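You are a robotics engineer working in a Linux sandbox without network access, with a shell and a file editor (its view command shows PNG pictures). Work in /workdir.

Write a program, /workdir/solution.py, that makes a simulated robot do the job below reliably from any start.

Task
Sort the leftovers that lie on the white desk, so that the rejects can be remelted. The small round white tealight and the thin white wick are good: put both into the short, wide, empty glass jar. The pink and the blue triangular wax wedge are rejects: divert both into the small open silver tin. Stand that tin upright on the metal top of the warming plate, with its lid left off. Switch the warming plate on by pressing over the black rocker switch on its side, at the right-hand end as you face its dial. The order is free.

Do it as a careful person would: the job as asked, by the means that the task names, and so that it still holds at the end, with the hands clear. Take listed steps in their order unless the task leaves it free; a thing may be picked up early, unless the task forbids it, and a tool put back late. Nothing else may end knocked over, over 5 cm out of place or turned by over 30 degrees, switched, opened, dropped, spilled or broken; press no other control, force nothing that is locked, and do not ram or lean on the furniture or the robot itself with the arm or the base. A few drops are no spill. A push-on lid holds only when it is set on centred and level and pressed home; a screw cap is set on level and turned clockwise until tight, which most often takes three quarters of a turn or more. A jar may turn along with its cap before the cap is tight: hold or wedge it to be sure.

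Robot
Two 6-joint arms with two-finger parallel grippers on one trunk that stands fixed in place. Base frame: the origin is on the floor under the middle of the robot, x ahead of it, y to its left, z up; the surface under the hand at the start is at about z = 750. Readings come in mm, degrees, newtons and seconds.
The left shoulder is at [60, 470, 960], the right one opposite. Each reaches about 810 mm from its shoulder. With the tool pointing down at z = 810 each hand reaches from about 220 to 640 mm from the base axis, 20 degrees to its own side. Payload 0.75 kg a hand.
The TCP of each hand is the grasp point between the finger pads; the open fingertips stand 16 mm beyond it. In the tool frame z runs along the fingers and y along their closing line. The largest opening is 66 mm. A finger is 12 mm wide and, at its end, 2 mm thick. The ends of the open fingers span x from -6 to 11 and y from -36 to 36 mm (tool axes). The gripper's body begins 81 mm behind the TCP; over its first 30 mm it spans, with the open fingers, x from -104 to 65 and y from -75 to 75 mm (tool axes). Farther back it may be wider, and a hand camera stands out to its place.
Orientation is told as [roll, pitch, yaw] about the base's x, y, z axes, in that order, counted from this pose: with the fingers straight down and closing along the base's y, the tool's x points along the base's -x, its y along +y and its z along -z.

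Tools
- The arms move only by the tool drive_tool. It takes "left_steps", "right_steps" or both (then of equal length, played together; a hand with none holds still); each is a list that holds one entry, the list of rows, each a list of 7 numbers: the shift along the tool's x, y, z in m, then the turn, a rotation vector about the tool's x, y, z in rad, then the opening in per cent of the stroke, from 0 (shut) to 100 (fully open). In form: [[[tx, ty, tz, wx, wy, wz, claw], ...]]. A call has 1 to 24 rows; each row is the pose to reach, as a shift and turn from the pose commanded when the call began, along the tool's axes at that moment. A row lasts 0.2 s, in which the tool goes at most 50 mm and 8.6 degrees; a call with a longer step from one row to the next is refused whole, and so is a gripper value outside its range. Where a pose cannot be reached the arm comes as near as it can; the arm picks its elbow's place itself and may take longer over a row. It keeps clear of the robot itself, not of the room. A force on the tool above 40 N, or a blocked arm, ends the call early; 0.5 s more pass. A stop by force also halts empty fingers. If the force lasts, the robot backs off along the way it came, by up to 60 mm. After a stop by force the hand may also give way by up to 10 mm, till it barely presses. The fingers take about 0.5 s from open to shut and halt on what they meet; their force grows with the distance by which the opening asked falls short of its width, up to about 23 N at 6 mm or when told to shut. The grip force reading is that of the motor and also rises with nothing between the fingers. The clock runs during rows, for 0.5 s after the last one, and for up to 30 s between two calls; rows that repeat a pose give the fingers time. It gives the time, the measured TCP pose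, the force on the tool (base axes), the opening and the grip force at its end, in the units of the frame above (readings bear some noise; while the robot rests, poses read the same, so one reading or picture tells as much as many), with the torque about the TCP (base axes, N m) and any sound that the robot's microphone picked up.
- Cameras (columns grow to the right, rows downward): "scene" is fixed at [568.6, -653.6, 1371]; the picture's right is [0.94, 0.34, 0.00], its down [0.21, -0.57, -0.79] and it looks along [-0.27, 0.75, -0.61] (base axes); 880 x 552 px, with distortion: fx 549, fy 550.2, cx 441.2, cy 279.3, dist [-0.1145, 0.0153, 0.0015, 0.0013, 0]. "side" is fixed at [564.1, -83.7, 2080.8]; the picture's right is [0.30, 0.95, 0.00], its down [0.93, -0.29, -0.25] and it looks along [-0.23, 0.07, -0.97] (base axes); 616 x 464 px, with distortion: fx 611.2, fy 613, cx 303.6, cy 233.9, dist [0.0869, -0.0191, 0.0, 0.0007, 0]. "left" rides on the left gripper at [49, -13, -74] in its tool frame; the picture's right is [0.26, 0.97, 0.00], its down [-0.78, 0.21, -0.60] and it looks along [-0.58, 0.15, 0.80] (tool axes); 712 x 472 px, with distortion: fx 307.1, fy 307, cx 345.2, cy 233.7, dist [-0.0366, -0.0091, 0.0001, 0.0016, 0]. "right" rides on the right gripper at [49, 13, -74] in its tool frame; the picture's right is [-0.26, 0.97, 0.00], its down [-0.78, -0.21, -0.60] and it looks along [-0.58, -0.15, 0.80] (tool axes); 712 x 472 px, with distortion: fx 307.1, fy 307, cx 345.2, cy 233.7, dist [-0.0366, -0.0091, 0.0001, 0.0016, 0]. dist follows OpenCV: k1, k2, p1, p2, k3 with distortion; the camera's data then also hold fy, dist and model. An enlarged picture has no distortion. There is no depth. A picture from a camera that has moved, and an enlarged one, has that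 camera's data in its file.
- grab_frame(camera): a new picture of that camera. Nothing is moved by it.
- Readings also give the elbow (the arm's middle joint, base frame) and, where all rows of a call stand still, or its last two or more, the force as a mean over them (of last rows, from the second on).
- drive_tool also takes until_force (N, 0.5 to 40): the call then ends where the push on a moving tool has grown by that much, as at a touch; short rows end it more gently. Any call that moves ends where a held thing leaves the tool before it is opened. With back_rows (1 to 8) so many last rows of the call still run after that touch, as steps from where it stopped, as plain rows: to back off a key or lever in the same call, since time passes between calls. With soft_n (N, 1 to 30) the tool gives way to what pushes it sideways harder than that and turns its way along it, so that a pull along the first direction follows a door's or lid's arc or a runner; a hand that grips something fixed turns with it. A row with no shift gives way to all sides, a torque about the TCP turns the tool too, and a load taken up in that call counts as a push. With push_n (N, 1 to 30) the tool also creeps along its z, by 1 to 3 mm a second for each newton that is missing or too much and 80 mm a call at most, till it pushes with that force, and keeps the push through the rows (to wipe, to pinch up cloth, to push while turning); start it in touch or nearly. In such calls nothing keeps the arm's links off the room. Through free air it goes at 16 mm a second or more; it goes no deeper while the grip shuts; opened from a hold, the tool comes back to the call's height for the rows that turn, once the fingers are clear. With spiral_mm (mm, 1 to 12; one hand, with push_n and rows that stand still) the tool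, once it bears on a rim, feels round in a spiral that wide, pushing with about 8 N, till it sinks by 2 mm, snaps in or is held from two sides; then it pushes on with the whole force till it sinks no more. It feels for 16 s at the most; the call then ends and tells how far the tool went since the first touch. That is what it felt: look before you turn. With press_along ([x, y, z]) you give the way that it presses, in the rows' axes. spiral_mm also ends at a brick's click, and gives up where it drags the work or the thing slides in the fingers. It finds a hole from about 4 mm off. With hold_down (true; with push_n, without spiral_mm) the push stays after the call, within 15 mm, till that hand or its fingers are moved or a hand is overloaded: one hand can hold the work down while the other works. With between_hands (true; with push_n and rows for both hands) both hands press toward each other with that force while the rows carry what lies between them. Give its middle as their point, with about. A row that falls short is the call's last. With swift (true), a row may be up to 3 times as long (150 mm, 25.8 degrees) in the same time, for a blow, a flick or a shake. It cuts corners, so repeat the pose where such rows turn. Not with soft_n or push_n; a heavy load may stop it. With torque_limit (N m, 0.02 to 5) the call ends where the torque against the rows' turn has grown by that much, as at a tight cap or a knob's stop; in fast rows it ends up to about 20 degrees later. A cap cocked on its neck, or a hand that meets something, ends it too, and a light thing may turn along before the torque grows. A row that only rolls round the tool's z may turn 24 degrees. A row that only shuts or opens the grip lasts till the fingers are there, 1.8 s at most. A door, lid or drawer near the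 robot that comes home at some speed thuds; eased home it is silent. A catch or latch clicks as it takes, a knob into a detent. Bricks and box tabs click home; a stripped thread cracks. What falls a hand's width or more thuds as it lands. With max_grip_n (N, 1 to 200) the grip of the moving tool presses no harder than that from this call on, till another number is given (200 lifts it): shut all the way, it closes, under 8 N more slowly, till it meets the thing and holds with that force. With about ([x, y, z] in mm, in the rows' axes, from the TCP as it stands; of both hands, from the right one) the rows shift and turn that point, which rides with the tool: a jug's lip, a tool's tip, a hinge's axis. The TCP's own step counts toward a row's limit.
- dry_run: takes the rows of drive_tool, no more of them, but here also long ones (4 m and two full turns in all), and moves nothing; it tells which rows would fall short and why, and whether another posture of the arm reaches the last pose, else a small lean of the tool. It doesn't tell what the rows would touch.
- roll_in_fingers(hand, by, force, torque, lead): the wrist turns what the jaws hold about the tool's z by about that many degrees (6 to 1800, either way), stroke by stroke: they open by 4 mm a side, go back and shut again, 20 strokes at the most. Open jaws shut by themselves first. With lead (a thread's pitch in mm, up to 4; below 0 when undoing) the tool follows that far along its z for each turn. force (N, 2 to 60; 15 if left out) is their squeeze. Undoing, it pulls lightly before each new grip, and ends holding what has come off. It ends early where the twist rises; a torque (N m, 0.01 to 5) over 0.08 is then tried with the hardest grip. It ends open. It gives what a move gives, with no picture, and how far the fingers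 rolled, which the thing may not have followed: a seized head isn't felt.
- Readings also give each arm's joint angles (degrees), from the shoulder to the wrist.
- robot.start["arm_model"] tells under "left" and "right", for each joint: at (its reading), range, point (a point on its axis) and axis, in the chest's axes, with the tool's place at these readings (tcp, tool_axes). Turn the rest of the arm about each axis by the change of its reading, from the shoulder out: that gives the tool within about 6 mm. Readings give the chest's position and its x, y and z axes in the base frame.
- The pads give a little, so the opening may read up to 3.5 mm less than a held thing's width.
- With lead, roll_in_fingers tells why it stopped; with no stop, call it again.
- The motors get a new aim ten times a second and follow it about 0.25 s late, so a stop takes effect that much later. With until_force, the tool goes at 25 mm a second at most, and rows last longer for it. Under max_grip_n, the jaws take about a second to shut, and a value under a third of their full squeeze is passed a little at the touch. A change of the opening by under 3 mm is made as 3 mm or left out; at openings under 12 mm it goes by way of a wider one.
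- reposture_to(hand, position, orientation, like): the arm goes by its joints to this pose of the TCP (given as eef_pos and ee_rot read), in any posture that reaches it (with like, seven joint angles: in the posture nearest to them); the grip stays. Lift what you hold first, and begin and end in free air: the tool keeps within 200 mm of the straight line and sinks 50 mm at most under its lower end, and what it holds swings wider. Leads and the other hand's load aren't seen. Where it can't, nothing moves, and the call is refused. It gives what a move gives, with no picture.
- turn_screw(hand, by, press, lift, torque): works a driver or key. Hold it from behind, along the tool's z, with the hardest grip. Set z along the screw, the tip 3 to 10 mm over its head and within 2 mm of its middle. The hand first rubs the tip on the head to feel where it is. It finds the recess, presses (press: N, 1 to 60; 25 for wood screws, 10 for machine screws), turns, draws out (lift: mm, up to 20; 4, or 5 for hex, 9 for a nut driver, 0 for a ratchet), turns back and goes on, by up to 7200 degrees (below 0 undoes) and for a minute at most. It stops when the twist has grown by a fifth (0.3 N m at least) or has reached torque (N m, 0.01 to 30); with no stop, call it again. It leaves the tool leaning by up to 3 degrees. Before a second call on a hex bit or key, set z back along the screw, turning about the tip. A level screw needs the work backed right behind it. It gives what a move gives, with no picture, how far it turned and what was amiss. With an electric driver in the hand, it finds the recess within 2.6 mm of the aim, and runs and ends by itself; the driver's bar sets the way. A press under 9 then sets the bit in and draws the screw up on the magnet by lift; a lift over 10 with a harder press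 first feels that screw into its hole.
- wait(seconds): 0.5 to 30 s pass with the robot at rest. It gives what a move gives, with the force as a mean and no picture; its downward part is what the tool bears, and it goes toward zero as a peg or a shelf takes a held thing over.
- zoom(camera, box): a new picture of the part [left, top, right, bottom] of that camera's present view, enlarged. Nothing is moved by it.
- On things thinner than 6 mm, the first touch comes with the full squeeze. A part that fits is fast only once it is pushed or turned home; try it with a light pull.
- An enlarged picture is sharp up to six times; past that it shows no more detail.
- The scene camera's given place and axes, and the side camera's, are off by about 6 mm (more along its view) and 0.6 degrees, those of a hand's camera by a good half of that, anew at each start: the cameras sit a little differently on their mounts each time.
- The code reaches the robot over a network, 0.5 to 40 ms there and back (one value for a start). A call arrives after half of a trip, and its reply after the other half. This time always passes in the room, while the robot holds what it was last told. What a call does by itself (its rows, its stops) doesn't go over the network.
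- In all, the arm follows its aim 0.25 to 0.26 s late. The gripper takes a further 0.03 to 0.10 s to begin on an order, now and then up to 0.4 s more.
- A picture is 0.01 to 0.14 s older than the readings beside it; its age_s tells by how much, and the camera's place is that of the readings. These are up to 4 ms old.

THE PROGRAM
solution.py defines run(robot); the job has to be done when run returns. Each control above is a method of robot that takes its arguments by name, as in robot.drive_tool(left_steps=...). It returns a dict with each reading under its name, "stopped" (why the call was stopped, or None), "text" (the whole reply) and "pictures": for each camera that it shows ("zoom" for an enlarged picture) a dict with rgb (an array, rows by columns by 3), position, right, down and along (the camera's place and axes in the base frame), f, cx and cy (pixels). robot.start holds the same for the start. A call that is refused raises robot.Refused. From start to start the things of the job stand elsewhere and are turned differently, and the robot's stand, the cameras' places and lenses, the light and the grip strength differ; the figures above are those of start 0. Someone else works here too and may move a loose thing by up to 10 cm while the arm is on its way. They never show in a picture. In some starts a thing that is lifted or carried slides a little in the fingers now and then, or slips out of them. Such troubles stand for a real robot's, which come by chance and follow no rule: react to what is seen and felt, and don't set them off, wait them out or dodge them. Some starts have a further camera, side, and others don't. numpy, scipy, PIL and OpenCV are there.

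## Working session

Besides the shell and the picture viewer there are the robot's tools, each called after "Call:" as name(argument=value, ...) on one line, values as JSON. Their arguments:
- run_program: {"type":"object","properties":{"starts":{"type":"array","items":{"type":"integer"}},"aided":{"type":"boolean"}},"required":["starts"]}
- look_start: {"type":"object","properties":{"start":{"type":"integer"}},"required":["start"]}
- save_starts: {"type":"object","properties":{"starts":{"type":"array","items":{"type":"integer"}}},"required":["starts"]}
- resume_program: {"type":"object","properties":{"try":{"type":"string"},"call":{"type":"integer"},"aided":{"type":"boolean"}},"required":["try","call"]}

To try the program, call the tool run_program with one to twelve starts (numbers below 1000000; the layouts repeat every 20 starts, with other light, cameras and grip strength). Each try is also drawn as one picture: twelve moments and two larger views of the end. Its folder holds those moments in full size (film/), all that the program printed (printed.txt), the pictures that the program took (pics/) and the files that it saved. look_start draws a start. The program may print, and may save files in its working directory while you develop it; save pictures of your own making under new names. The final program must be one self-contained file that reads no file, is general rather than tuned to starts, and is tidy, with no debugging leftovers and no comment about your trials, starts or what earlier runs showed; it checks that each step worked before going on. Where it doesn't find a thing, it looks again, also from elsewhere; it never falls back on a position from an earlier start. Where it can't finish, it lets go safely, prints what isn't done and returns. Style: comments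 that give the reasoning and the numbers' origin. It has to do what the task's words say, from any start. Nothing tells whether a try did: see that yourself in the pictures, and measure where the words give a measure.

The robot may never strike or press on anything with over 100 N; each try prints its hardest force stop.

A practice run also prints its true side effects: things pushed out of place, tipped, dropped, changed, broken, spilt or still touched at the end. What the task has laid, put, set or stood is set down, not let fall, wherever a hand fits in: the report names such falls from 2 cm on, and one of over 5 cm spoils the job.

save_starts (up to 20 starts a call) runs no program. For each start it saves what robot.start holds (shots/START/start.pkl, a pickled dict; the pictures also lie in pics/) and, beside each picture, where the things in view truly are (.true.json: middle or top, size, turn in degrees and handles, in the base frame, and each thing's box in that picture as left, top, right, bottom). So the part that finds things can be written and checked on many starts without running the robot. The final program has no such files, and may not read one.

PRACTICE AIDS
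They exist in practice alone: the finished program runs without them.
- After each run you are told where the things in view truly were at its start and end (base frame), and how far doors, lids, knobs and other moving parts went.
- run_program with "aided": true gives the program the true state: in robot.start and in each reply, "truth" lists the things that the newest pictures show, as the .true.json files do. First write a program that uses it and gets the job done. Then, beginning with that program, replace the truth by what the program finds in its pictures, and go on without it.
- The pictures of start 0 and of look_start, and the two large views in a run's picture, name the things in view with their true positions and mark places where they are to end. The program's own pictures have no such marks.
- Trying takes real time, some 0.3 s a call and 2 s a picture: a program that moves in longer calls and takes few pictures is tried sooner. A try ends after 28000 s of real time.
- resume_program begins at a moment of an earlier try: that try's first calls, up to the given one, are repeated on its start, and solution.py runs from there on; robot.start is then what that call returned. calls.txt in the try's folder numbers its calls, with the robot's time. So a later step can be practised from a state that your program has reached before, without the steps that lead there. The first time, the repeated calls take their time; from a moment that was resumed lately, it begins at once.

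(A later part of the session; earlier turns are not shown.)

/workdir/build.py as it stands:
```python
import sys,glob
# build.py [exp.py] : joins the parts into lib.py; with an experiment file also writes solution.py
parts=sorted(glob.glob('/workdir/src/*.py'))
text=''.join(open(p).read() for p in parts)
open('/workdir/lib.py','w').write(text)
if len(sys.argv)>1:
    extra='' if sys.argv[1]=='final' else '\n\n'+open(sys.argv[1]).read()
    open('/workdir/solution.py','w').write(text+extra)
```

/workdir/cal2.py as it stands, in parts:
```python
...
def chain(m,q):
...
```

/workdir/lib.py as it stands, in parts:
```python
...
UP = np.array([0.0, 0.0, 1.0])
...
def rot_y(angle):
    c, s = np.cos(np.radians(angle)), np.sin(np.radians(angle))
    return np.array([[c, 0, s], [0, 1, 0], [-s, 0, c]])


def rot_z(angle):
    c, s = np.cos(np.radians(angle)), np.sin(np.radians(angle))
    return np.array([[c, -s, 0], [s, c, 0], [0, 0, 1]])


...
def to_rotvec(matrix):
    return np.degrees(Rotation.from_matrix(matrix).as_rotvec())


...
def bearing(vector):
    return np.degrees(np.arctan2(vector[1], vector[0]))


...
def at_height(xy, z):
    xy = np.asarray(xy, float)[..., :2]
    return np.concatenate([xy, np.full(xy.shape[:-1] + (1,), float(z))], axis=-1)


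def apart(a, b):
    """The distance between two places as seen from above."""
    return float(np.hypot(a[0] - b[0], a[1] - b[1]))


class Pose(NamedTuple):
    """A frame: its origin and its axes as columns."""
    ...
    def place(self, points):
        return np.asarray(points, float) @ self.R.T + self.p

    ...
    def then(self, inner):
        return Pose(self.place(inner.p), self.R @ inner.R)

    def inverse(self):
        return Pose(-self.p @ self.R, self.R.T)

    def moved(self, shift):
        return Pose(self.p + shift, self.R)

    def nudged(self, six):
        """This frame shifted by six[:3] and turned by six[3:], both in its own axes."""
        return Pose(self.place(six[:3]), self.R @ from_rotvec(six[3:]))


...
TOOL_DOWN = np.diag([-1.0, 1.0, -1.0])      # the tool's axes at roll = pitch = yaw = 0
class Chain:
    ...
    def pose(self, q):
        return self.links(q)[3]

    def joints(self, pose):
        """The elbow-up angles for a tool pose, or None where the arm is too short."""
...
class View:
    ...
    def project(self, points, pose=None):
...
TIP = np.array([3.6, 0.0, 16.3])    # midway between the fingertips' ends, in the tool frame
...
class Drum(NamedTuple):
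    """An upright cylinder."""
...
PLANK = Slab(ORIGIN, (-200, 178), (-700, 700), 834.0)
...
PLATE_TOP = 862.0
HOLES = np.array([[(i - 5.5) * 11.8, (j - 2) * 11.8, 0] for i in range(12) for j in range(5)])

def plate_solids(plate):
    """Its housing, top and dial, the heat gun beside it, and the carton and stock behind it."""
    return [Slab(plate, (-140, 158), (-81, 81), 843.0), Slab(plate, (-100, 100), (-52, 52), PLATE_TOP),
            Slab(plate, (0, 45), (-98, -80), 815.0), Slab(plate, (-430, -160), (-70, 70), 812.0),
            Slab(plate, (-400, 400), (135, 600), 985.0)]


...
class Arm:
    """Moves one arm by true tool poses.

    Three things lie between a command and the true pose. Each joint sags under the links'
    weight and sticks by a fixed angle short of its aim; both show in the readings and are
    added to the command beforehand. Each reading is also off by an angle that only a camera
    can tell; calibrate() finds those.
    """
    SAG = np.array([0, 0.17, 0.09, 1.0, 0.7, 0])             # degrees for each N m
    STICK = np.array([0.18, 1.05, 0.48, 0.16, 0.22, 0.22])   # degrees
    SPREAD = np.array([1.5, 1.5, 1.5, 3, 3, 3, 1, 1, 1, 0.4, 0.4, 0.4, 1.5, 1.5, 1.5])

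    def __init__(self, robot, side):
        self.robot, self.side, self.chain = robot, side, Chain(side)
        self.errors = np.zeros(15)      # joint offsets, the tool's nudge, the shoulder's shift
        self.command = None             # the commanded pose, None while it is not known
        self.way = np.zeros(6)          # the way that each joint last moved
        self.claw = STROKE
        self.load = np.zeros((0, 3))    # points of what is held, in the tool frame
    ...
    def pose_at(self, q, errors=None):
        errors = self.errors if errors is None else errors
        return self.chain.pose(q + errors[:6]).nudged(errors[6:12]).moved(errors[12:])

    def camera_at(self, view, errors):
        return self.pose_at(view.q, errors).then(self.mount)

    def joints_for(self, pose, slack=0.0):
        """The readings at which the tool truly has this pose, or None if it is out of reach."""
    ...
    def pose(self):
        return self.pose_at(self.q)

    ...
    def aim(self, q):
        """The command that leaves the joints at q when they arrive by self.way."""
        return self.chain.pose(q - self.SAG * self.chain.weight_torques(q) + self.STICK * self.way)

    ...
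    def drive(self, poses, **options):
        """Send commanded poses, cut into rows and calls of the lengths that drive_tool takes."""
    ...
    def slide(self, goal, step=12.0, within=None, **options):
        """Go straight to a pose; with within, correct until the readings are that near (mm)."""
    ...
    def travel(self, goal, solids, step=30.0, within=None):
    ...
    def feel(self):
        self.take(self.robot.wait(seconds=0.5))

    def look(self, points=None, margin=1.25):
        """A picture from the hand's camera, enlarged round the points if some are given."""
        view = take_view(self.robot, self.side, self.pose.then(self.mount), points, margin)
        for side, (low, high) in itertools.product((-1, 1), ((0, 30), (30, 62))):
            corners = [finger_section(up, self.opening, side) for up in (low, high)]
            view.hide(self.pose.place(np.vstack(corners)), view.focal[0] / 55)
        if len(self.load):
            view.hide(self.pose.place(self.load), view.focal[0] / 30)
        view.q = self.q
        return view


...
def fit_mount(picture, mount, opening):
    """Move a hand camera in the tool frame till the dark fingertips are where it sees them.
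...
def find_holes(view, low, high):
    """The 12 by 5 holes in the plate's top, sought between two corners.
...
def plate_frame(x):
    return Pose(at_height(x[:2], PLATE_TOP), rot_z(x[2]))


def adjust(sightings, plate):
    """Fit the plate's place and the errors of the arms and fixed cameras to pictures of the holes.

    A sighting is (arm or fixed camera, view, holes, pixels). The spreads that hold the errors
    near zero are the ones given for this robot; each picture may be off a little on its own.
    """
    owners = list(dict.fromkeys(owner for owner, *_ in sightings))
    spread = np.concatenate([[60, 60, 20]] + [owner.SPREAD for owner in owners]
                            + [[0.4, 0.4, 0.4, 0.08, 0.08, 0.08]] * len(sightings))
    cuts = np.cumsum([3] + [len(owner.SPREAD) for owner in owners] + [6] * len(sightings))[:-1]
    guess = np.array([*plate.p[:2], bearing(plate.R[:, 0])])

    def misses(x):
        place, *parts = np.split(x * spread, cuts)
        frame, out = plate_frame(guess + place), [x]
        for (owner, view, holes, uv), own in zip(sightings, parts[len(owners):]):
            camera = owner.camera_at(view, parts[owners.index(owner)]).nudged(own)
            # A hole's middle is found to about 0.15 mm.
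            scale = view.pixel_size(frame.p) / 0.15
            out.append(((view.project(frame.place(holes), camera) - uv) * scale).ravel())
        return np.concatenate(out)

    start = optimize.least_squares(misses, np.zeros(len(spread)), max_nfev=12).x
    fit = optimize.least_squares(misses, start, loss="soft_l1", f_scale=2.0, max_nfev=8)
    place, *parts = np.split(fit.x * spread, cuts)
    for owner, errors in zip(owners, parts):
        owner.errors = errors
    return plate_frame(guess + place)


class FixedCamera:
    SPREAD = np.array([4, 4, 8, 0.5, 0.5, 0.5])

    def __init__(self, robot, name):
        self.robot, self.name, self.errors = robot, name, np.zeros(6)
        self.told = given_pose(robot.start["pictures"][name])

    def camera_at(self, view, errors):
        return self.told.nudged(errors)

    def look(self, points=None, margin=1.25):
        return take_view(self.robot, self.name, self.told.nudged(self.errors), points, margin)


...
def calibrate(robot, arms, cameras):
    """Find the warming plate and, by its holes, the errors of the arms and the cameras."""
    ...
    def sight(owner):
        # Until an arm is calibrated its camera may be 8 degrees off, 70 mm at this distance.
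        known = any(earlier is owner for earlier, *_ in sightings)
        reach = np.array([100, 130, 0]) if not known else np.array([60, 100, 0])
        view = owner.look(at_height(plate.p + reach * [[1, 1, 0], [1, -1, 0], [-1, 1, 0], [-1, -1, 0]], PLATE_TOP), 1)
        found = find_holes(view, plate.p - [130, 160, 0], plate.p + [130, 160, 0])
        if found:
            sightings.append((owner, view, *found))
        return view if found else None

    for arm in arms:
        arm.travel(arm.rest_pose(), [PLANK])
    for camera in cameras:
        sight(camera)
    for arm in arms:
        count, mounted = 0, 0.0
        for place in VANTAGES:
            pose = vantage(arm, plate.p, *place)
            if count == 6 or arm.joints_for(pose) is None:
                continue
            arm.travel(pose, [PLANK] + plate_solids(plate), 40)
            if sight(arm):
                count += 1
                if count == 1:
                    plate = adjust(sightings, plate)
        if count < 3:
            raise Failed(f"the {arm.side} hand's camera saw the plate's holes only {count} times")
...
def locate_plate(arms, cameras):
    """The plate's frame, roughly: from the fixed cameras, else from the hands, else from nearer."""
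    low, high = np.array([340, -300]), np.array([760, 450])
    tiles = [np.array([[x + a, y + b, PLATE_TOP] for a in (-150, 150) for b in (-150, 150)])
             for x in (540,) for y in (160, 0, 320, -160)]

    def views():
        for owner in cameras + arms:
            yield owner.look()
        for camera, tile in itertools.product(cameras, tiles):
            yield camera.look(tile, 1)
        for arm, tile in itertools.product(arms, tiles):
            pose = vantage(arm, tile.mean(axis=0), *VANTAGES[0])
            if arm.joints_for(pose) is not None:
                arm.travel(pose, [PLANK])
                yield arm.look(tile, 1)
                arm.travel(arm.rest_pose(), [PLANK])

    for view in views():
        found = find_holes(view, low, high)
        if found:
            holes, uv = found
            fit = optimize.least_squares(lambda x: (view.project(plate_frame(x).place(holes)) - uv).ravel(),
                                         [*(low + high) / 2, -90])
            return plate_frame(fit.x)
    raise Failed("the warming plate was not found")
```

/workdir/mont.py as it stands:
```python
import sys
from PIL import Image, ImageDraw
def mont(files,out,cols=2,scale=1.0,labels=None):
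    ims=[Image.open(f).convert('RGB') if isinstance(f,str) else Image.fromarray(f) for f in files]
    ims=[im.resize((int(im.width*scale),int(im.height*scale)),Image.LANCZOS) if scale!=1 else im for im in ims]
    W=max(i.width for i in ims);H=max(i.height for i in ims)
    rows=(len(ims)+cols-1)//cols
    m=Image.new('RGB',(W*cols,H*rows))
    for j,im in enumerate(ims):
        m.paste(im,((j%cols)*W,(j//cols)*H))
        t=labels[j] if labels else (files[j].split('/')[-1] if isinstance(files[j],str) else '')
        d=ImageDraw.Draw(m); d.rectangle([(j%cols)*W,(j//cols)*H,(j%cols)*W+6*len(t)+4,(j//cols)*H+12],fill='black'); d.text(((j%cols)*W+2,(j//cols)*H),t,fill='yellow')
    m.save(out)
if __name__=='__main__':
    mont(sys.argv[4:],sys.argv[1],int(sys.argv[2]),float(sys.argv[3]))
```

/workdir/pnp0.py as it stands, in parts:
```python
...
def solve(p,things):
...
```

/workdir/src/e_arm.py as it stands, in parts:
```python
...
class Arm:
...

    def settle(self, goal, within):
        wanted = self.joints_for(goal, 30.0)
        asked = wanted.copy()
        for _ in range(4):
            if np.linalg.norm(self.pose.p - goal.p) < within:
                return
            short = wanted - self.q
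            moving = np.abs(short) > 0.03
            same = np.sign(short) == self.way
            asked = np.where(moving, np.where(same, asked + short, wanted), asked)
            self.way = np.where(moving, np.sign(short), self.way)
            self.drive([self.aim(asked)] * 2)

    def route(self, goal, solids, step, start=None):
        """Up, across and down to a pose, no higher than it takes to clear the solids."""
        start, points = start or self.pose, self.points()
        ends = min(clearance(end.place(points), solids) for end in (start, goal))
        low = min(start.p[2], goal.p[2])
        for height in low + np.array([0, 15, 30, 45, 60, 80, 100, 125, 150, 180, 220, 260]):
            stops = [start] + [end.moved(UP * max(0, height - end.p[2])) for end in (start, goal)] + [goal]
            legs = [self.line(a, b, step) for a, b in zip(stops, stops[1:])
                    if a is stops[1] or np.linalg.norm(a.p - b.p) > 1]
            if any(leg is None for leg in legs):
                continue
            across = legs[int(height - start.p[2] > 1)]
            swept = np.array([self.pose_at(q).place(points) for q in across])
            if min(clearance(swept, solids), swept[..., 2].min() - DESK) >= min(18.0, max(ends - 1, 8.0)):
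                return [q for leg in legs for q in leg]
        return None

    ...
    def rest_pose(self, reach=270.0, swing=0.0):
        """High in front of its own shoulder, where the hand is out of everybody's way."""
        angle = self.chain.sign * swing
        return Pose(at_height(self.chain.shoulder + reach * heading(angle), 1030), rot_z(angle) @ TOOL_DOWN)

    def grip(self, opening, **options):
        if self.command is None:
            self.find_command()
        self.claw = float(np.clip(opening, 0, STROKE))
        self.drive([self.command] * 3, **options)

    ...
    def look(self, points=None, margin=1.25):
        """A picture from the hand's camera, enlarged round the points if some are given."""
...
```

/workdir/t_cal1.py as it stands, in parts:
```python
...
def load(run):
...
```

View /tmp/a.png

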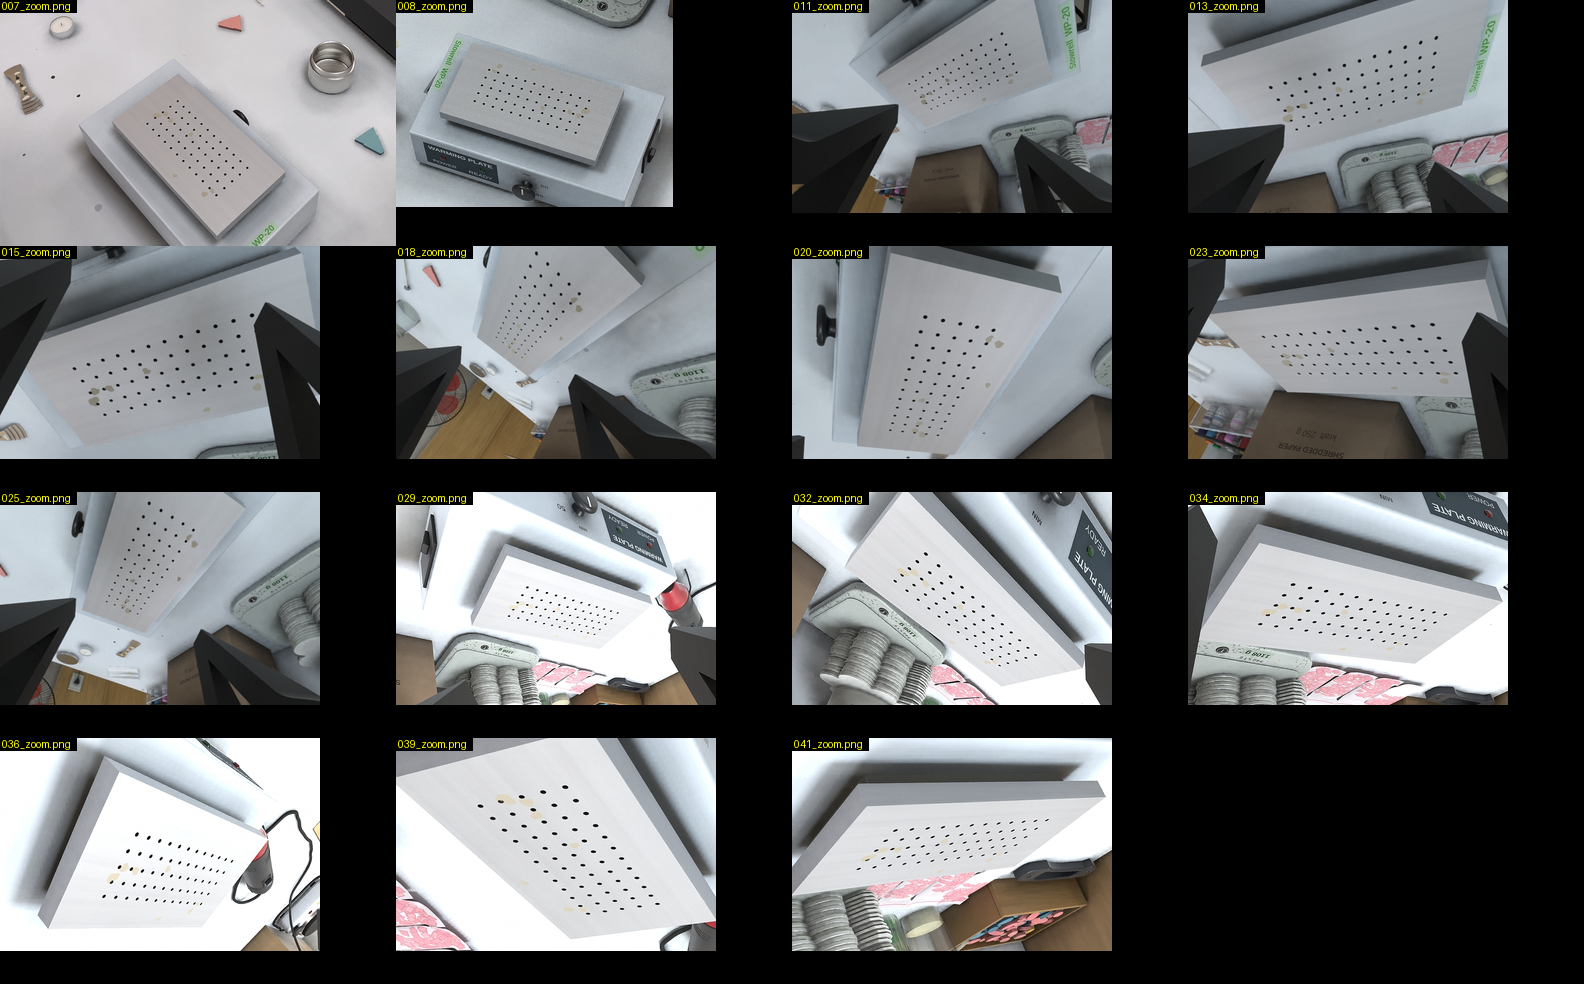

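```bash
cd /workdir && python3 - <<'E'
p='src/d_room.py';s=open(p).read()
s=s.replace("(i - 5.5) * 11.8, (j - 2) * 11.8","(i - 5.5) * 12.09, (j - 2) * 12.2");open(p,'w').write(s)
p='src/f_calib.py';s=open(p).read()
a=s.index('def adjust(');b=s.index('class FixedCamera')
s=s[:a]+'''def sight_plate(view, low, high):
    """The plate's frame in the camera's, from its holes; None if they are not seen."""
    found = find_holes(view, low, high)
    if found is None:
        return None
    holes, uv = found
    frame = plate_frame([*(low + high)[:2] / 2, -90])
    for loss in ("linear", "soft_l1"):
        fit = optimize.least_squares(lambda x: (view.project(frame.nudged(x).place(holes)) - uv).ravel(),
                                     np.zeros(6), loss=loss, f_scale=0.3)
        frame = frame.nudged(fit.x)
    # A tilt beyond all that the readings may be off by means that the holes were mismatched.
    sound = np.median(np.abs(fit.fun)) < 0.6 and frame.R[2, 2] > np.cos(np.radians(14))
    return view.pose.inverse().then(frame) if sound else None


def adjust(sightings, plate):
    """Fit the plate's place and the errors of the arms and fixed cameras to sightings of the plate.

    A sighting is (arm or fixed camera, joint readings, the plate's frame in the camera's).
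    """
    owners = list(dict.fromkeys(owner for owner, *_ in sightings))
    spread = np.concatenate([[60, 60, 20]] + [owner.SPREAD for owner in owners])
    cuts = np.cumsum([3] + [len(owner.SPREAD) for owner in owners])[:-1]
    guess = np.array([*plate.p[:2], bearing(plate.R[:, 0])])

    def misses(x):
        place, *errors = np.split(x * spread, cuts)
        frame, out = plate_frame(guess + place), [x]
        for owner, q, seen in sightings:
            expected = owner.camera_at(q, errors[owners.index(owner)]).inverse().then(frame)
            # The readings' rounding and the holes' blur leave this much at 300 mm.
            noise = np.array([0.2, 0.2, 0.25, 0.04, 0.04, 0.04]) * max(1.0, np.linalg.norm(seen.p) / 300)
            out.append(np.append(seen.p - expected.p, to_rotvec(seen.R @ expected.R.T)) / noise)
        return np.concatenate(out)

    start = optimize.least_squares(misses, np.zeros(len(spread)), max_nfev=8).x
    fit = optimize.least_squares(misses, start, loss="soft_l1", f_scale=2.0, max_nfev=8)
    place, *errors = np.split(fit.x * spread, cuts)
    for owner, own in zip(owners, errors):
        owner.errors = own
    return plate_frame(guess + place)


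'''+s[b:]
s=s.replace("def camera_at(self, view, errors):","def camera_at(self, q, errors):")
s=s.replace('''        found = find_holes(view, plate.p - [130, 160, 0], plate.p + [130, 160, 0])
        if found:
            sightings.append((owner, view, *found))
        return view if found else None
''','''        seen = sight_plate(view, plate.p - [130, 160, 0], plate.p + [130, 160, 0])
        if seen:
            sightings.append((owner, owner.q, seen))
        return view if seen else None
''')
s=s.replace('''        found = find_holes(view, low, high)
        if found:
            holes, uv = found
            fit = optimize.least_squares(lambda x: (view.project(plate_frame(x).place(holes)) - uv).ravel(),
                                         [*(low + high) / 2, -90])
            return plate_frame(fit.x)
''','''        seen = sight_plate(view, low, high)
        if seen:
            frame = view.pose.then(seen)
            return plate_frame([*frame.p[:2], bearing(frame.R[:, 0])])
''')
s=s.replace("    SPREAD = np.array([4, 4, 8, 0.5, 0.5, 0.5])\n","    SPREAD = np.array([5, 5, 8, 0.5, 0.5, 0.5])     # the errors to expect, in the camera's frame\n    q = None\n")
s=s.replace("count == 6","count == 5")
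open(p,'w').write(s)
p='src/e_arm.py';s=open(p).read()
s=s.replace('''    def camera_at(self, view, errors):
        return self.pose_at(view.q, errors)''','''    def camera_at(self, q, errors):
        return self.pose_at(q, errors)''').replace("        view.q = self.q\n","")
s=s.replace("[1.5, 1.5, 1.5, 3, 3, 3, 1, 1, 1, 0.4, 0.4, 0.4, 1.5, 1.5, 1.5]","[1.2, 0.5, 0.5, 3, 3, 3, 0.8, 0.8, 0.8, 0.4, 0.4, 0.4, 0.5, 0.5, 0.5]")
open(p,'w').write(s)
E
python3 build.py; cat > t_cal2.py <<'E'
from t_cal1 import *
import lib
for run in sys.argv[1:]:
    own,S=load(run);T=[]
    for o,v,h,uv in S:
        h=h*[12.09/11.8,12.2/11.8,1];fr=plate_frame([537,159,-82])
        f=optimize.least_squares(lambda x:(v.project(fr.nudged(x).place(h))-uv).ravel(),np.zeros(6));T.append((o,getattr(v,'q',None),v.pose.inverse().then(fr.nudged(f.x))))
    for b in (0.1,0.5,2,6):
        Arm.SPREAD[12:]=b;t=time.time();pl=adjust(T,plate_frame([530,150,-80]));print(b,pl.p,bearing(pl.R[:,0]),time.time()-t)
        for n in('left','right'):print('  ',own[n].errors)
E
python3 t_cal2.py runs/006_start0 runs/006_start13
```

```text
0.1 [533.68 157.57 862.  ] -81.46835036702616 2.447282075881958
   [-1.65 -0.09 -0.17  4.38  1.79 -2.81  0.08  0.07  0.12 -0.3  -0.39  0.05  0.    0.04  0.02]
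   [ 0.49 -0.06 -0.07 -0.93  0.32 -0.23  1.31 -1.15 -1.1  -0.43 -0.05 -0.   -0.   -0.04 -0.02]
0.5 [533.39 157.44 862.  ] -81.47805371110972 3.29473614692688
   [-1.57 -0.07 -0.17  4.39  1.78 -2.75  0.06 -0.11  0.33 -0.33 -0.39  0.04  0.09  0.75  0.26]
   [ 0.53 -0.06 -0.1  -0.94  0.32 -0.19  0.9  -0.95 -0.86 -0.41 -0.02 -0.   -0.11 -0.97 -0.31]
2 [533.33 155.79 862.  ] -81.59373607184042 2.217980146408081
   [-1.36 -0.06 -0.18  4.4   1.77 -2.68  0.01 -0.33  0.53 -0.37 -0.38  0.04  1.08  1.    0.45]
   [ 0.46 -0.07 -0.13 -0.93  0.32 -0.15  0.39 -0.73 -0.55 -0.39  0.   -0.   -1.16 -2.72 -0.64]
6 [534.29 152.4  862.  ] -81.76349612832031 3.2094709873199463
   [-1.18 -0.06 -0.18  4.4   1.77 -2.67  0.02 -0.38  0.55 -0.38 -0.38  0.04  3.08 -0.85  0.45]
   [ 0.3  -0.06 -0.14 -0.94  0.32 -0.15  0.29 -0.71 -0.47 -0.39  0.01 -0.   -2.11 -4.88 -0.66]
0.1 [533.87 161.6  862.  ] -81.40975895140872 2.614362955093384
   [-1.02 -0.04  0.12  1.64  1.42 -3.16 -0.38 -0.28 -0.61 -0.27  0.18  0.05  0.    0.01  0.04]
   [ 0.12 -0.06  0.08  0.73 -0.37  2.55 -0.09 -0.11 -0.62  0.11  0.13  0.04 -0.   -0.01  0.  ]
0.5 [533.97 161.49 862.  ] -81.42377316320652 2.7324695587158203
   [-1.   -0.    0.12  1.64  1.39 -3.17 -0.27 -0.32 -0.34 -0.27  0.17  0.05  0.11  0.09  0.63]
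   [ 0.12 -0.06  0.08  0.73 -0.37  2.56 -0.13 -0.07 -0.56  0.11  0.13  0.04 -0.03 -0.14  0.04]
2 [534.96 160.34 862.  ] -81.53233470310154 2.6152141094207764
   [-0.89  0.03  0.12  1.64  1.37 -3.17 -0.18 -0.36 -0.1  -0.27  0.17  0.05  1.65 -0.04  1.14]
   [ 0.02 -0.05  0.07  0.73 -0.38  2.56 -0.19 -0.04 -0.45  0.11  0.13  0.04 -0.24 -0.58  0.13]
6 [538.82 157.31 862.  ] -81.74736057866218 2.1473488807678223
   [-0.67  0.03  0.12  1.64  1.37 -3.16 -0.15 -0.38 -0.07 -0.27  0.16  0.05  6.74 -1.26  1.19]
   [-0.2  -0.04  0.06  0.73 -0.38  2.56 -0.21 -0.04 -0.42  0.11  0.13  0.04  1.23 -1.85  0.15]
```

```bash
cd /workdir && cat > e_set.py <<'E'
import pickle
np.set_printoptions(precision=2,suppress=True,linewidth=200)
def run(robot):
    a=Arm(robot,'right');g=Pose(np.array([380,-200,900.]),rot_z(20)@TOOL_DOWN)
    a.travel(g.moved(40*UP),[PLANK]);a.slide(g);q0=a.joints_for(g);w=a.way.copy();print('way',w,'err',(a.q-q0)*w)
    a.feel();print('wait',(a.q-q0)*w)
    for k in range(1,8):
        a.drive([a.aim(q0+w*k*0.07)]*2);print('%.2f'%(k*.07),(a.q-q0)*w)
    a.feel();print('wait',(a.q-q0)*w)
    q1=a.q.copy();a.way=-w
    for k in range(-2,7):
        a.drive([a.aim(q1-w*k*0.1)]*2);print('%.2f'%(k*.1),(a.q-q1)*-w)
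    for d in (0.2,0.4,0.4,0.8):
        q1=a.q.copy();a.way=-a.way;a.drive([a.aim(q1+a.way*d)]*2);print('rev',d,(a.q-q1)*a.way)
E
python3 build.py e_set.py
```

```text
(no output)
```

Call:
run_program(starts=[0], aided=true)

```text
start 0: the program ran to its end; ended at 25 s after 25 calls; force stops 0; side effects: none; picture: runs/007_start0/film.png
truly, at the start (base frame, mm): tealight middle [469.0, -263.0, 758.0], turned 18.0 degrees; empty candle jar middle [261.0, -263.0, 794.0], turned -127.0 degrees; waxed wick middle [369.0, -97.0, 758.0], turned 71.0 degrees; wax wedge middle [228.0, 14.0, 753.0], turned 103.0 degrees; candle tin middle [311.0, 115.0, 775.0], turned 10.0 degrees; wax wedge middle [397.0, 288.0, 753.0], turned 59.0 degrees; warming plate top [537.0, 159.0, 862.0], turned -82.0 degrees; warming plate switch middle [568.0, 6.0, 806.0], turned to -0.0 degrees (shut 0.0, open 24.0); warming plate dial middle [452.0, 125.0, 795.0], turned to 0.0 degrees (shut 0.0, open 210.0); warming plate middle [541.0, 151.0, 806.0], turned -82.0 degrees; candle tin lid middle [550.0, -320.0, 755.0], turned -90.0 degrees; heat gun middle [500.0, 452.0, 774.0], turned -103.0 degrees
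truly, at the end (base frame, mm): tealight middle [469.0, -263.0, 758.0], turned 18.0 degrees; empty candle jar middle [261.0, -263.0, 794.0], turned -127.0 degrees; waxed wick middle [369.0, -97.0, 758.0], turned 71.0 degrees; wax wedge middle [228.0, 14.0, 753.0], turned 103.0 degrees; candle tin middle [311.0, 115.0, 775.0], turned 10.0 degrees; wax wedge middle [397.0, 288.0, 753.0], turned 59.0 degrees; warming plate top [537.0, 159.0, 862.0], turned -82.0 degrees; warming plate switch middle [568.0, 6.0, 806.0], turned to -0.0 degrees (shut 0.0, open 24.0); candle tin lid middle [550.0, -320.0, 755.0], turned -90.0 degrees; warming plate dial middle [452.0, 125.0, 795.0], turned to 0.0 degrees (shut 0.0, open 210.0); waxy wick holder middle [680.0, -150.0, 754.0], turned -90.0 degrees; warming plate middle [541.0, 151.0, 806.0], turned -82.0 degrees; tissue middle [753.0, -301.0, 755.0], its own corners [[681.0, -292.0, 750.0], [739.0, -372.0, 752.0], [825.0, -312.0, 754.0], [766.0, -229.0, 750.0]], 85% lying open; front box flap middle [771.0, -19.0, 974.0], turned to 181.1 degrees (shut 0.0, open 200.0); heat gun middle [500.0, 452.0, 774.0], turned -103.0 degrees
truly, parts that move: warming plate switch turns from 0 (shut) to 24 (open) degrees: -0 at the start, -0 to -0 on the way, -0 at the end; warming plate dial turns from 0 (shut) to 210 (open) degrees: 0 at the start, 0 to 0 on the way, 0 at the end; front box flap turns from 0 (shut) to 200 (open) degrees: 181.1 at the start, 181.1 to 181.1 on the way, 181.1 at the end
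way [-1.  1.  1.  1. -1. -1.] err [-0.05  0.02  0.12 -0.05 -0.3  -0.27]
wait [-0.04  0.01  0.21 -0.05 -0.22 -0.26]
0.07 [ 0.02  0.2   0.31 -0.02 -0.03 -0.19]
0.14 [0.18 0.21 0.42 0.15 0.25 0.05]
0.21 [0.17 0.2  0.5  0.11 0.42 0.02]
0.28 [0.42 0.28 0.52 0.5  0.43 0.54]
0.35 [0.42 0.34 0.56 0.43 0.4  0.51]
0.42 [0.44 0.39 0.54 0.47 0.34 0.54]
0.49 [0.49 0.48 0.57 0.43 0.55 0.58]
wait [0.5  0.47 0.67 0.43 0.65 0.59]
-0.20 [-0.    0.02  0.02 -0.1   0.   -0.15]
-0.10 [-0.01  0.01  0.1  -0.1   0.07 -0.16]
0.00 [-0.02  0.08  0.04 -0.17 -0.04 -0.19]
0.10 [0.23 0.1  0.1  0.18 0.05 0.31]
0.20 [0.27 0.11 0.44 0.18 0.4  0.35]
0.30 [0.33 0.13 0.54 0.21 0.74 0.42]
0.40 [0.34 0.17 0.63 0.18 0.65 0.52]
0.50 [0.59 0.19 0.69 0.67 0.67 0.49]
0.60 [0.59 0.28 0.89 0.67 0.96 0.48]
rev 0.2 [0.28 0.07 0.74 0.39 0.41 0.55]
rev 0.4 [0.47 0.22 0.45 0.48 0.62 0.78]
rev 0.4 [0.18 0.62 0.38 0.47 0.41 0.38]
rev 0.8 [0.95 0.38 1.17 0.77 1.07 0.87]
```

```bash
cd /workdir && python3 - <<'E'
p='src/e_arm.py';s=open(p).read()
a=s.index('    def settle(');b=s.index('    def route(')
s=s[:a]+'''    def settle(self, goal, within):
        """Correct the tool's place with the three big joints; the wrist's only jump about."""
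        asked = self.chain.joints(self.command)
        for _ in range(4):
            miss = goal.p - self.pose.p
            if np.linalg.norm(miss) < within:
                return
            effect = np.column_stack([self.pose_at(self.q + turn).p - self.pose.p for turn in np.eye(6)[:3]])
            short = np.append(np.linalg.solve(effect, miss), np.zeros(3))
            moving = np.abs(short) > 0.07
            way = np.where(moving, np.sign(short), self.way)
            asked = asked + 0.9 * short * moving + self.STICK * (way - self.way)
            self.way = way
            self.drive([self.chain.pose(asked)] * 2)

'''+s[b:]
open(p,'w').write(s)
E
cat > e_common.py <<'E'
import pickle,time
np.set_printoptions(precision=1,suppress=True,linewidth=200)
def tool_axes(yaw,lean=0): return rot_z(yaw)@TOOL_DOWN@rot_y(-lean)
def tips_at(p,R): return Pose(np.asarray(p,float)-R@TIP,R)
class Spy:
    def __init__(s,robot): s.r=robot;s.start=robot.start;s.T={};s.note(robot.start);s.last=None
    def note(s,r):
        for t in r.get('truth',[]):
            n=t['name']
            if n=='wax wedge':
                if t['centre'][1]>600: continue
                s.T.setdefault('W',[]);W=s.T['W'];k=[i for i,w in enumerate(W) if apart(w['centre'],t['centre'])<5]
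                if k: W[k[0]]=t
                else: W.append(t)
            else: s.T[n+(' top' if 'top' in t else '')]=t
    def __getattr__(s,n):
        f=getattr(s.r,n)
        def g(**k):
            r=f(**k);s.note(r);s.last=r;return r
        return g
def setup(robot):
    arms=[Arm(robot,s) for s in('left','right')];cams=[FixedCamera(robot,n) for n in('scene','side') if n in robot.start['pictures']]
    for a in arms: a.mount,q=fit_mount(robot.start['pictures'][a.side],a.mount,a.opening)
    plate,S=calibrate(robot,arms,cams)
    print('plate',plate.p,'%.1f'%bearing(plate.R[:,0]))
    return arms,cams,plate
E
cat e_common.py - > e_p1.py <<'E'
def probe(a,robot,g,zs,name):
    for z in zs:
        h=g.moved(UP*(z-g.place(TIP)[2]));a.slide(h);t=robot.T.get(name)
        print('  z',z,'err',a.pose.p-h.p,'F',robot.last[a.side+'_contact_force'],'op',a.opening,t and t['centre'],t and t['tilt'])
def run(robot):
    robot=Spy(robot);(L,Rt),cams,plate=setup(robot);T=robot.T
    for c in cams: c.look()
    jar=np.array(T['empty candle jar']['centre']);tin=np.array(T['candle tin']['centre'])
    S=[PLANK]+plate_solids(plate)+[Drum(jar,40,838),Drum(tin,36,800)]
    a=Rt;c=np.array(T['tealight']['centre']);g=tips_at(at_height(c,761),tool_axes(25))
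    a.claw=60;a.travel(g.moved(60*UP),S);a.look();a.slide(g,within=1.2);a.look();a.grip(0);print('tealight op',a.opening,robot.last['right_grip_force'],a.pose.p-g.p)
    a.slide(g.moved(40*UP));a.look();print(a.opening,T['tealight'],a.pose.place(TIP))
    g=tips_at(at_height(jar,870),tool_axes(45));a.travel(g,S,within=1.2);a.look()
    probe(a,robot,g,[825,816,812,808,804,800,796],'tealight')
    a.look();g=a.pose.moved(6*UP);a.slide(g);print(a.pose.place(TIP));a.grip(a.opening+5);print('open',a.opening,T['tealight']);a.look();a.slide(g.moved(70*UP));a.look();print(T['tealight'],T['empty candle jar'])
    a.travel(a.rest_pose(),S)
    a=L;w=max(T['W'],key=lambda w:w['centre'][1]);c=np.array(w['centre']);g=tips_at(at_height(c,752),tool_axes(w['yaw']-180*(w['yaw']>45)+180*(w['yaw']<-135)))
    a.claw=56;a.travel(g.moved(60*UP),S);a.look();a.slide(g.moved(10*UP),within=1.2)
    probe(a,robot,g,[754,752,750,748,746,744],None)
    a.slide(a.pose.moved(UP*.5));a.look();a.grip(0);print('wedge op',a.opening,a.pose.place(TIP));a.slide(g.moved(40*UP));a.look();print(a.opening,a.pose.place(TIP),T['W'][-1])
    g=tips_at(at_height(tin,830),tool_axes(-50));a.travel(g,S,within=1.2);a.look()
    probe(a,robot,g,[798,794,790,786,782,778],'candle tin')
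    a.look();g=a.pose.moved(6*UP);a.slide(g);print(a.pose.place(TIP));a.grip(a.opening+5);print('open',a.opening);a.slide(g.moved(70*UP));a.look();print(T['W'][-1],T['candle tin'])
E
python3 build.py e_p1.py
```

```text
(no output)
```

Call:
run_program(starts=[0], aided=true)

```text
start 0: the program crashed; ended at 77 s after 55 calls; force stops 1, the hardest at 40 N; side effects: tealight is still touched; candle jar is still touched; picture: runs/008_start0/film.png
truly, at the start (base frame, mm): tealight middle [469.0, -263.0, 758.0], turned 18.0 degrees; empty candle jar middle [261.0, -263.0, 794.0], turned -127.0 degrees; waxed wick middle [369.0, -97.0, 758.0], turned 71.0 degrees; wax wedge middle [228.0, 14.0, 753.0], turned 103.0 degrees; candle tin middle [311.0, 115.0, 775.0], turned 10.0 degrees; wax wedge middle [397.0, 288.0, 753.0], turned 59.0 degrees; warming plate top [537.0, 159.0, 862.0], turned -82.0 degrees; warming plate switch middle [568.0, 6.0, 806.0], turned to -0.0 degrees (shut 0.0, open 24.0); warming plate dial middle [452.0, 125.0, 795.0], turned to 0.0 degrees (shut 0.0, open 210.0); warming plate middle [541.0, 151.0, 806.0], turned -82.0 degrees; candle tin lid middle [550.0, -320.0, 755.0], turned -90.0 degrees; heat gun middle [500.0, 452.0, 774.0], turned -103.0 degrees
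truly, at the end (base frame, mm): tealight middle [267.0, -256.0, 808.0], turned 38.0 degrees; empty candle jar middle [265.0, -259.0, 797.0], turned -127.0 degrees; waxed wick middle [369.0, -97.0, 758.0], turned 71.0 degrees; wax wedge middle [228.0, 14.0, 753.0], turned 103.0 degrees; candle tin middle [311.0, 115.0, 775.0], turned 10.0 degrees; wax wedge middle [397.0, 288.0, 753.0], turned 59.0 degrees; warming plate top [537.0, 159.0, 862.0], turned -82.0 degrees; warming plate switch middle [568.0, 6.0, 806.0], turned to -0.0 degrees (shut 0.0, open 24.0); heat gun switch middle [508.0, 491.0, 803.0], turned to -0.0 degrees (shut 0.0, open 24.0); candle tin lid middle [550.0, -320.0, 755.0], turned -90.0 degrees; heat gun middle [500.0, 452.0, 774.0], turned -103.0 degrees; heat gun cord middle [548.0, 701.0, 947.0]; wax wedge middle [261.0, 720.0, 753.0], turned 50.0 degrees; wax wedge middle [214.0, 726.0, 753.0], turned -75.0 degrees; wax wedge middle [303.0, 755.0, 753.0], turned -80.0 degrees; wax wedge middle [243.0, 760.0, 753.0], turned 110.0 degrees
truly, parts that move: warming plate switch turns from 0 (shut) to 24 (open) degrees: -0 at the start, -0 to -0 on the way, -0 at the end; warming plate dial turns from 0 (shut) to 210 (open) degrees: 0 at the start, 0 to 0 on the way, 0 at the end; heat gun switch turns from 0 (shut) to 24 (open) degrees: -0 at the start, -0 to -0 on the way, -0 at the end; front box flap turns from 0 (shut) to 200 (open) degrees: 181.1 at the start, 181.1 to 181.1 on the way, 181.1 at the end; tare key slides from 0 (shut) to 2 (open) mm: -0 at the start, -0 to -0 on the way, -0 at the end
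plate [533.3 157.6 862. ] -81.5
tealight op 36.7 22.5 [1.5 0.4 0.6]
36.7 {'name': 'tealight', 'centre': [466.0, -264.0, 797.0], 'size': [38.0, 38.0, 17.0], 'yaw': 18.0, 'tilt': 1, 'foot_top_z': [788.0, 805.0]} [ 467.4 -263.4  799. ]
  z 825 err [-0.  -0.2 -1. ] F [1.2, 2.4, 6.8] op 36.7 [260.0, -263.0, 822.0] 1
  z 816 err [ 0.4 -1.  -2. ] F [1.2, 2.7, 7.1] op 36.7 [261.0, -265.0, 812.0] 1
  z 812 err [-0.4 -1.2 -1.2] F [1.6, 0.6, 9.5] op 36.7 [260.0, -264.0, 809.0] 1
  z 808 err [1.2 0.6 2.6] F [1.8, -1.0, 20.8] op 36.7 [261.0, -262.0, 809.0] 0
  z 804 err [3.  2.5 6.2] F [2.9, 2.3, 29.6] op 36.3 [263.0, -260.0, 808.0] 1
  z 800 err [ 3.9  3.3 10.2] F [2.3, 2.0, 34.4] op 36.3 [264.0, -259.0, 808.0] 1
Traceback (most recent call last):
  File "solution.py", line 848, in run
    probe(a,robot,g,[825,816,812,808,804,800,796],'tealight')
    ~~~~~^^^^^^^^^^^^^^^^^^^^^^^^^^^^^^^^^^^^^^^^^^^^^^^^^^^^
  File "solution.py", line 837, in probe
    h=g.moved(UP*(z-g.place(TIP)[2]));a.slide(h);t=robot.T.get(name)
                                      ~~~~~~~^^^
  File "solution.py", line 470, in slide
    self.follow(path + path[-1:], **options)
    ~~~~~~~~~~~^^^^^^^^^^^^^^^^^^^^^^^^^^^^^
  File "solution.py", line 445, in follow
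    self.drive(poses, **options)
    ~~~~~~~~~~^^^^^^^^^^^^^^^^^^
  File "solution.py", line 432, in drive
    raise Stopped(f"the {self.side} arm stopped: {reply['stopped']}")
<run_path>.Stopped: the right arm stopped: stopped in row 3 (right hand): the force on the tool passed its limit at 40 N (the readings are from after the stop); the commanded pose is now the measured one
```

```bash
cd /workdir && python3 - <<'E'
p='e_p1.py';s=open(p).read()
s=s.replace("[825,816,812,808,804,800,796]","[825,814]").replace("a.look();g=a.pose.moved(6*UP);a.slide(g);print(a.pose.place(TIP));a.grip(a.opening+5);print('open',a.opening,T","a.look();g=a.pose;print(a.pose.place(TIP));a.grip(a.opening+5);print('open',a.opening,T")
s=s.replace("[754,752,750,748,746,744]","[754,752,750,748,746]").replace("[798,794,790,786,782,778]","[798,794,790,787,784]").replace("g=a.pose.moved(6*UP);a.slide(g);","g=a.pose.moved(4*UP);a.slide(g);")
open(p,'w').write(s)
E
python3 build.py e_p1.py
```

```text
(no output)
```

Call:
run_program(starts=[0], aided=true)

```text
start 0: the program crashed; ended at 92 s after 62 calls; force stops 1, the hardest at 40 N; side effects: none; picture: runs/009_start0/film.png
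truly, at the start (base frame, mm): tealight middle [469.0, -263.0, 758.0], turned 18.0 degrees; empty candle jar middle [261.0, -263.0, 794.0], turned -127.0 degrees; waxed wick middle [369.0, -97.0, 758.0], turned 71.0 degrees; wax wedge middle [228.0, 14.0, 753.0], turned 103.0 degrees; candle tin middle [311.0, 115.0, 775.0], turned 10.0 degrees; wax wedge middle [397.0, 288.0, 753.0], turned 59.0 degrees; warming plate top [537.0, 159.0, 862.0], turned -82.0 degrees; warming plate switch middle [568.0, 6.0, 806.0], turned to -0.0 degrees (shut 0.0, open 24.0); warming plate dial middle [452.0, 125.0, 795.0], turned to 0.0 degrees (shut 0.0, open 210.0); warming plate middle [541.0, 151.0, 806.0], turned -82.0 degrees; candle tin lid middle [550.0, -320.0, 755.0], turned -90.0 degrees; heat gun middle [500.0, 452.0, 774.0], turned -103.0 degrees
truly, at the end (base frame, mm): tealight middle [260.0, -264.0, 765.0], turned 38.0 degrees; empty candle jar middle [261.0, -263.0, 794.0], turned -127.0 degrees; waxed wick middle [369.0, -97.0, 758.0], turned 71.0 degrees; wax wedge middle [228.0, 14.0, 753.0], turned 103.0 degrees; candle tin middle [311.0, 115.0, 775.0], turned 10.0 degrees; wax wedge middle [397.0, 288.0, 753.0], turned 59.0 degrees; warming plate top [537.0, 159.0, 862.0], turned -82.0 degrees; warming plate switch middle [568.0, 6.0, 806.0], turned to -0.0 degrees (shut 0.0, open 24.0); warming plate dial middle [452.0, 125.0, 795.0], turned to 0.0 degrees (shut 0.0, open 210.0); warming plate middle [541.0, 151.0, 806.0], turned -82.0 degrees; heat gun middle [500.0, 452.0, 774.0], turned -103.0 degrees; heat gun switch middle [508.0, 491.0, 803.0], turned to -0.0 degrees (shut 0.0, open 24.0); warming plate cord middle [535.0, 189.0, 567.0]; candle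 tin lid middle [550.0, -320.0, 755.0], turned -90.0 degrees; tare key middle [768.0, 179.0, 768.0], slid to -0.0 (shut 0.0, open 2.0)
truly, parts that move: warming plate switch turns from 0 (shut) to 24 (open) degrees: -0 at the start, -0 to -0 on the way, -0 at the end; warming plate dial turns from 0 (shut) to 210 (open) degrees: 0 at the start, 0 to 0 on the way, 0 at the end; heat gun switch turns from 0 (shut) to 24 (open) degrees: -0 at the start, -0 to -0 on the way, -0 at the end; front box flap turns from 0 (shut) to 200 (open) degrees: 181.1 at the start, 181.1 to 181.1 on the way, 181.1 at the end; tare key slides from 0 (shut) to 2 (open) mm: -0 at the start, -0 to -0 on the way, -0 at the end
plate [533.  158.3 862. ] -81.5
tealight op 36.7 23.0 [ 0.8 -1.  -0.4]
36.7 {'name': 'tealight', 'centre': [468.0, -263.0, 796.0], 'size': [38.0, 38.0, 17.0], 'yaw': 18.0, 'tilt': 0, 'foot_top_z': [788.0, 805.0]} [ 468.3 -262.7  798. ]
  z 825 err [-1.3 -1.5 -1.1] F [2.6, 1.7, 7.2] op 36.7 [259.0, -264.0, 823.0] 1
  z 814 err [-0.7 -1.1 -0.9] F [2.2, 1.6, 7.5] op 36.7 [260.0, -264.0, 812.0] 1
[ 260.2 -264.2  813.1]
open 40.6 {'name': 'tealight', 'centre': [260.0, -264.0, 765.0], 'size': [38.0, 38.0, 17.0], 'yaw': 38.0, 'tilt': 0, 'foot_top_z': [757.0, 774.0]}
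{'name': 'tealight', 'centre': [260.0, -264.0, 765.0], 'size': [38.0, 38.0, 17.0], 'yaw': 38.0, 'tilt': 0, 'foot_top_z': [757.0, 774.0]} {'name': 'empty candle jar', 'centre': [261.0, -263.0, 794.0], 'size': [80.0, 78.0, 88.0], 'yaw': -127.0, 'tilt': 0, 'foot_top_z': [750.0, 838.0]}
Traceback (most recent call last):
  File "solution.py", line 852, in run
    a.claw=56;a.travel(g.moved(60*UP),S);a.look();a.slide(g.moved(10*UP),within=1.2)
                                                  ~~~~~~~^^^^^^^^^^^^^^^^^^^^^^^^^^^
  File "solution.py", line 470, in slide
    self.follow(path + path[-1:], **options)
    ~~~~~~~~~~~^^^^^^^^^^^^^^^^^^^^^^^^^^^^^
  File "solution.py", line 445, in follow
    self.drive(poses, **options)
    ~~~~~~~~~~^^^^^^^^^^^^^^^^^^
  File "solution.py", line 432, in drive
    raise Stopped(f"the {self.side} arm stopped: {reply['stopped']}")
<run_path>.Stopped: the left arm stopped: stopped in row 5 (left hand): the force on the tool passed its limit at 40 N (the readings are from after the stop); the commanded pose is now the measured one
```

View /workdir/runs/009_start0/film.png

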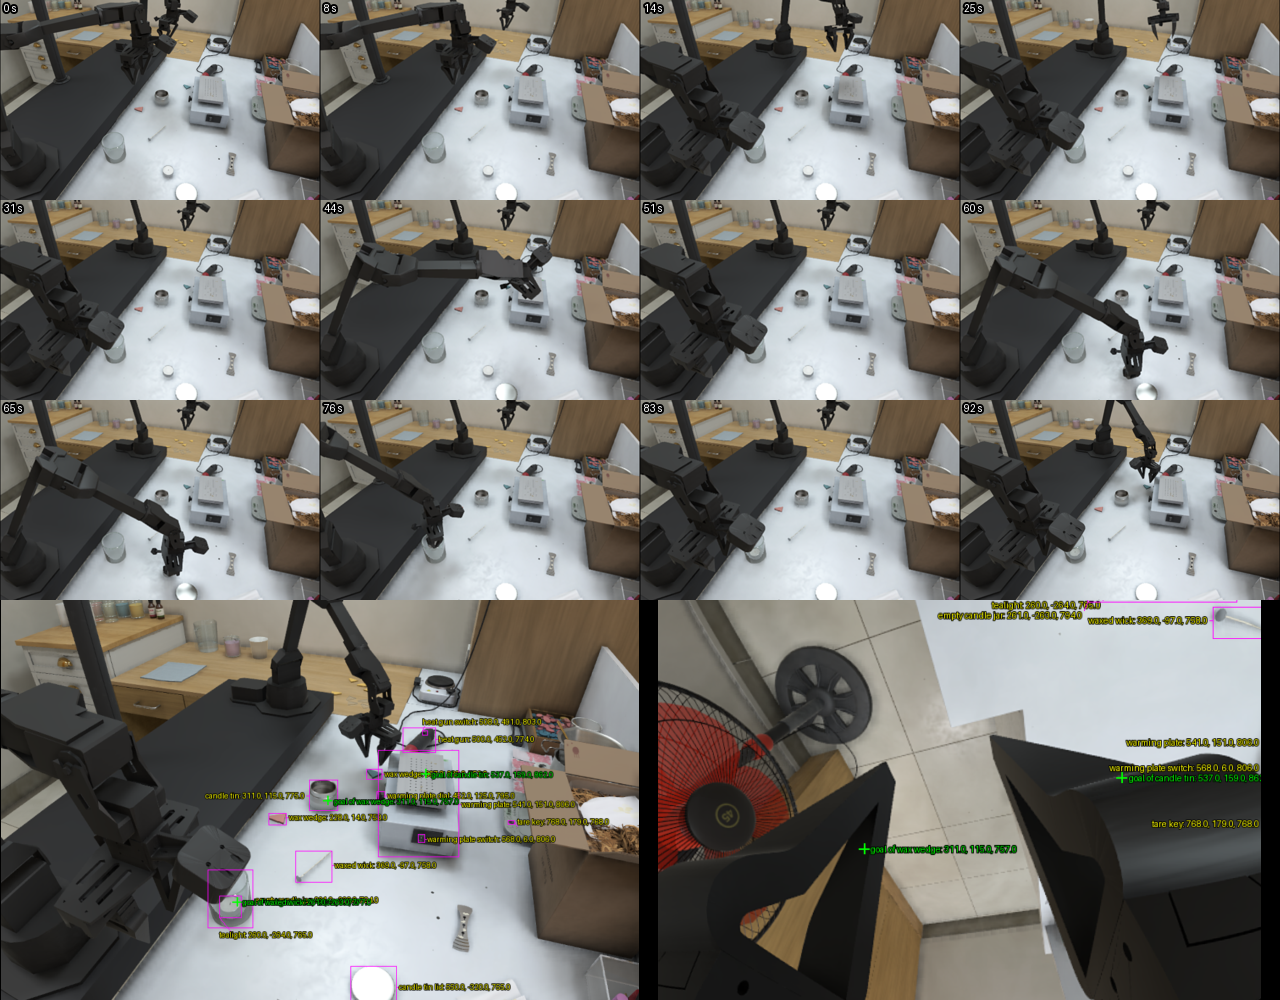

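```bash
cd /workdir; ls runs/009_start0 runs/009_start0/pics | tail -32 | tr '\n' ' '; tail -8 runs/009_start0/calls.txt; python3 mont.py /tmp/a.png 3 0.7 $(ls runs/009_start0/pics/0[4-9]*{left,right}.png | sort | tail -9)
```

```text
023_zoom.json 023_zoom.png 027_zoom.json 027_zoom.png 030_zoom.json 030_zoom.png 032_zoom.json 032_zoom.png 035_zoom.json 035_zoom.png 037_zoom.json 037_zoom.png 040_scene.json 040_scene.png 041_side.json 041_side.png 043_right.json 043_right.png 050_right.json 050_right.png 054_right.json 054_right.png 061_right.json 061_right.png 065_right.json 065_right.png 067_right.json 067_right.png 069_right.json 069_right.png 075_left.json 075_left.png 55 78.6 s grab_frame
56 80.6 s drive_tool
57 80.6 s grab_frame
58 83.3 s drive_tool
59 88.8 s drive_tool
60 90.8 s drive_tool
61 90.8 s grab_frame
62 92.4 s drive_tool
```

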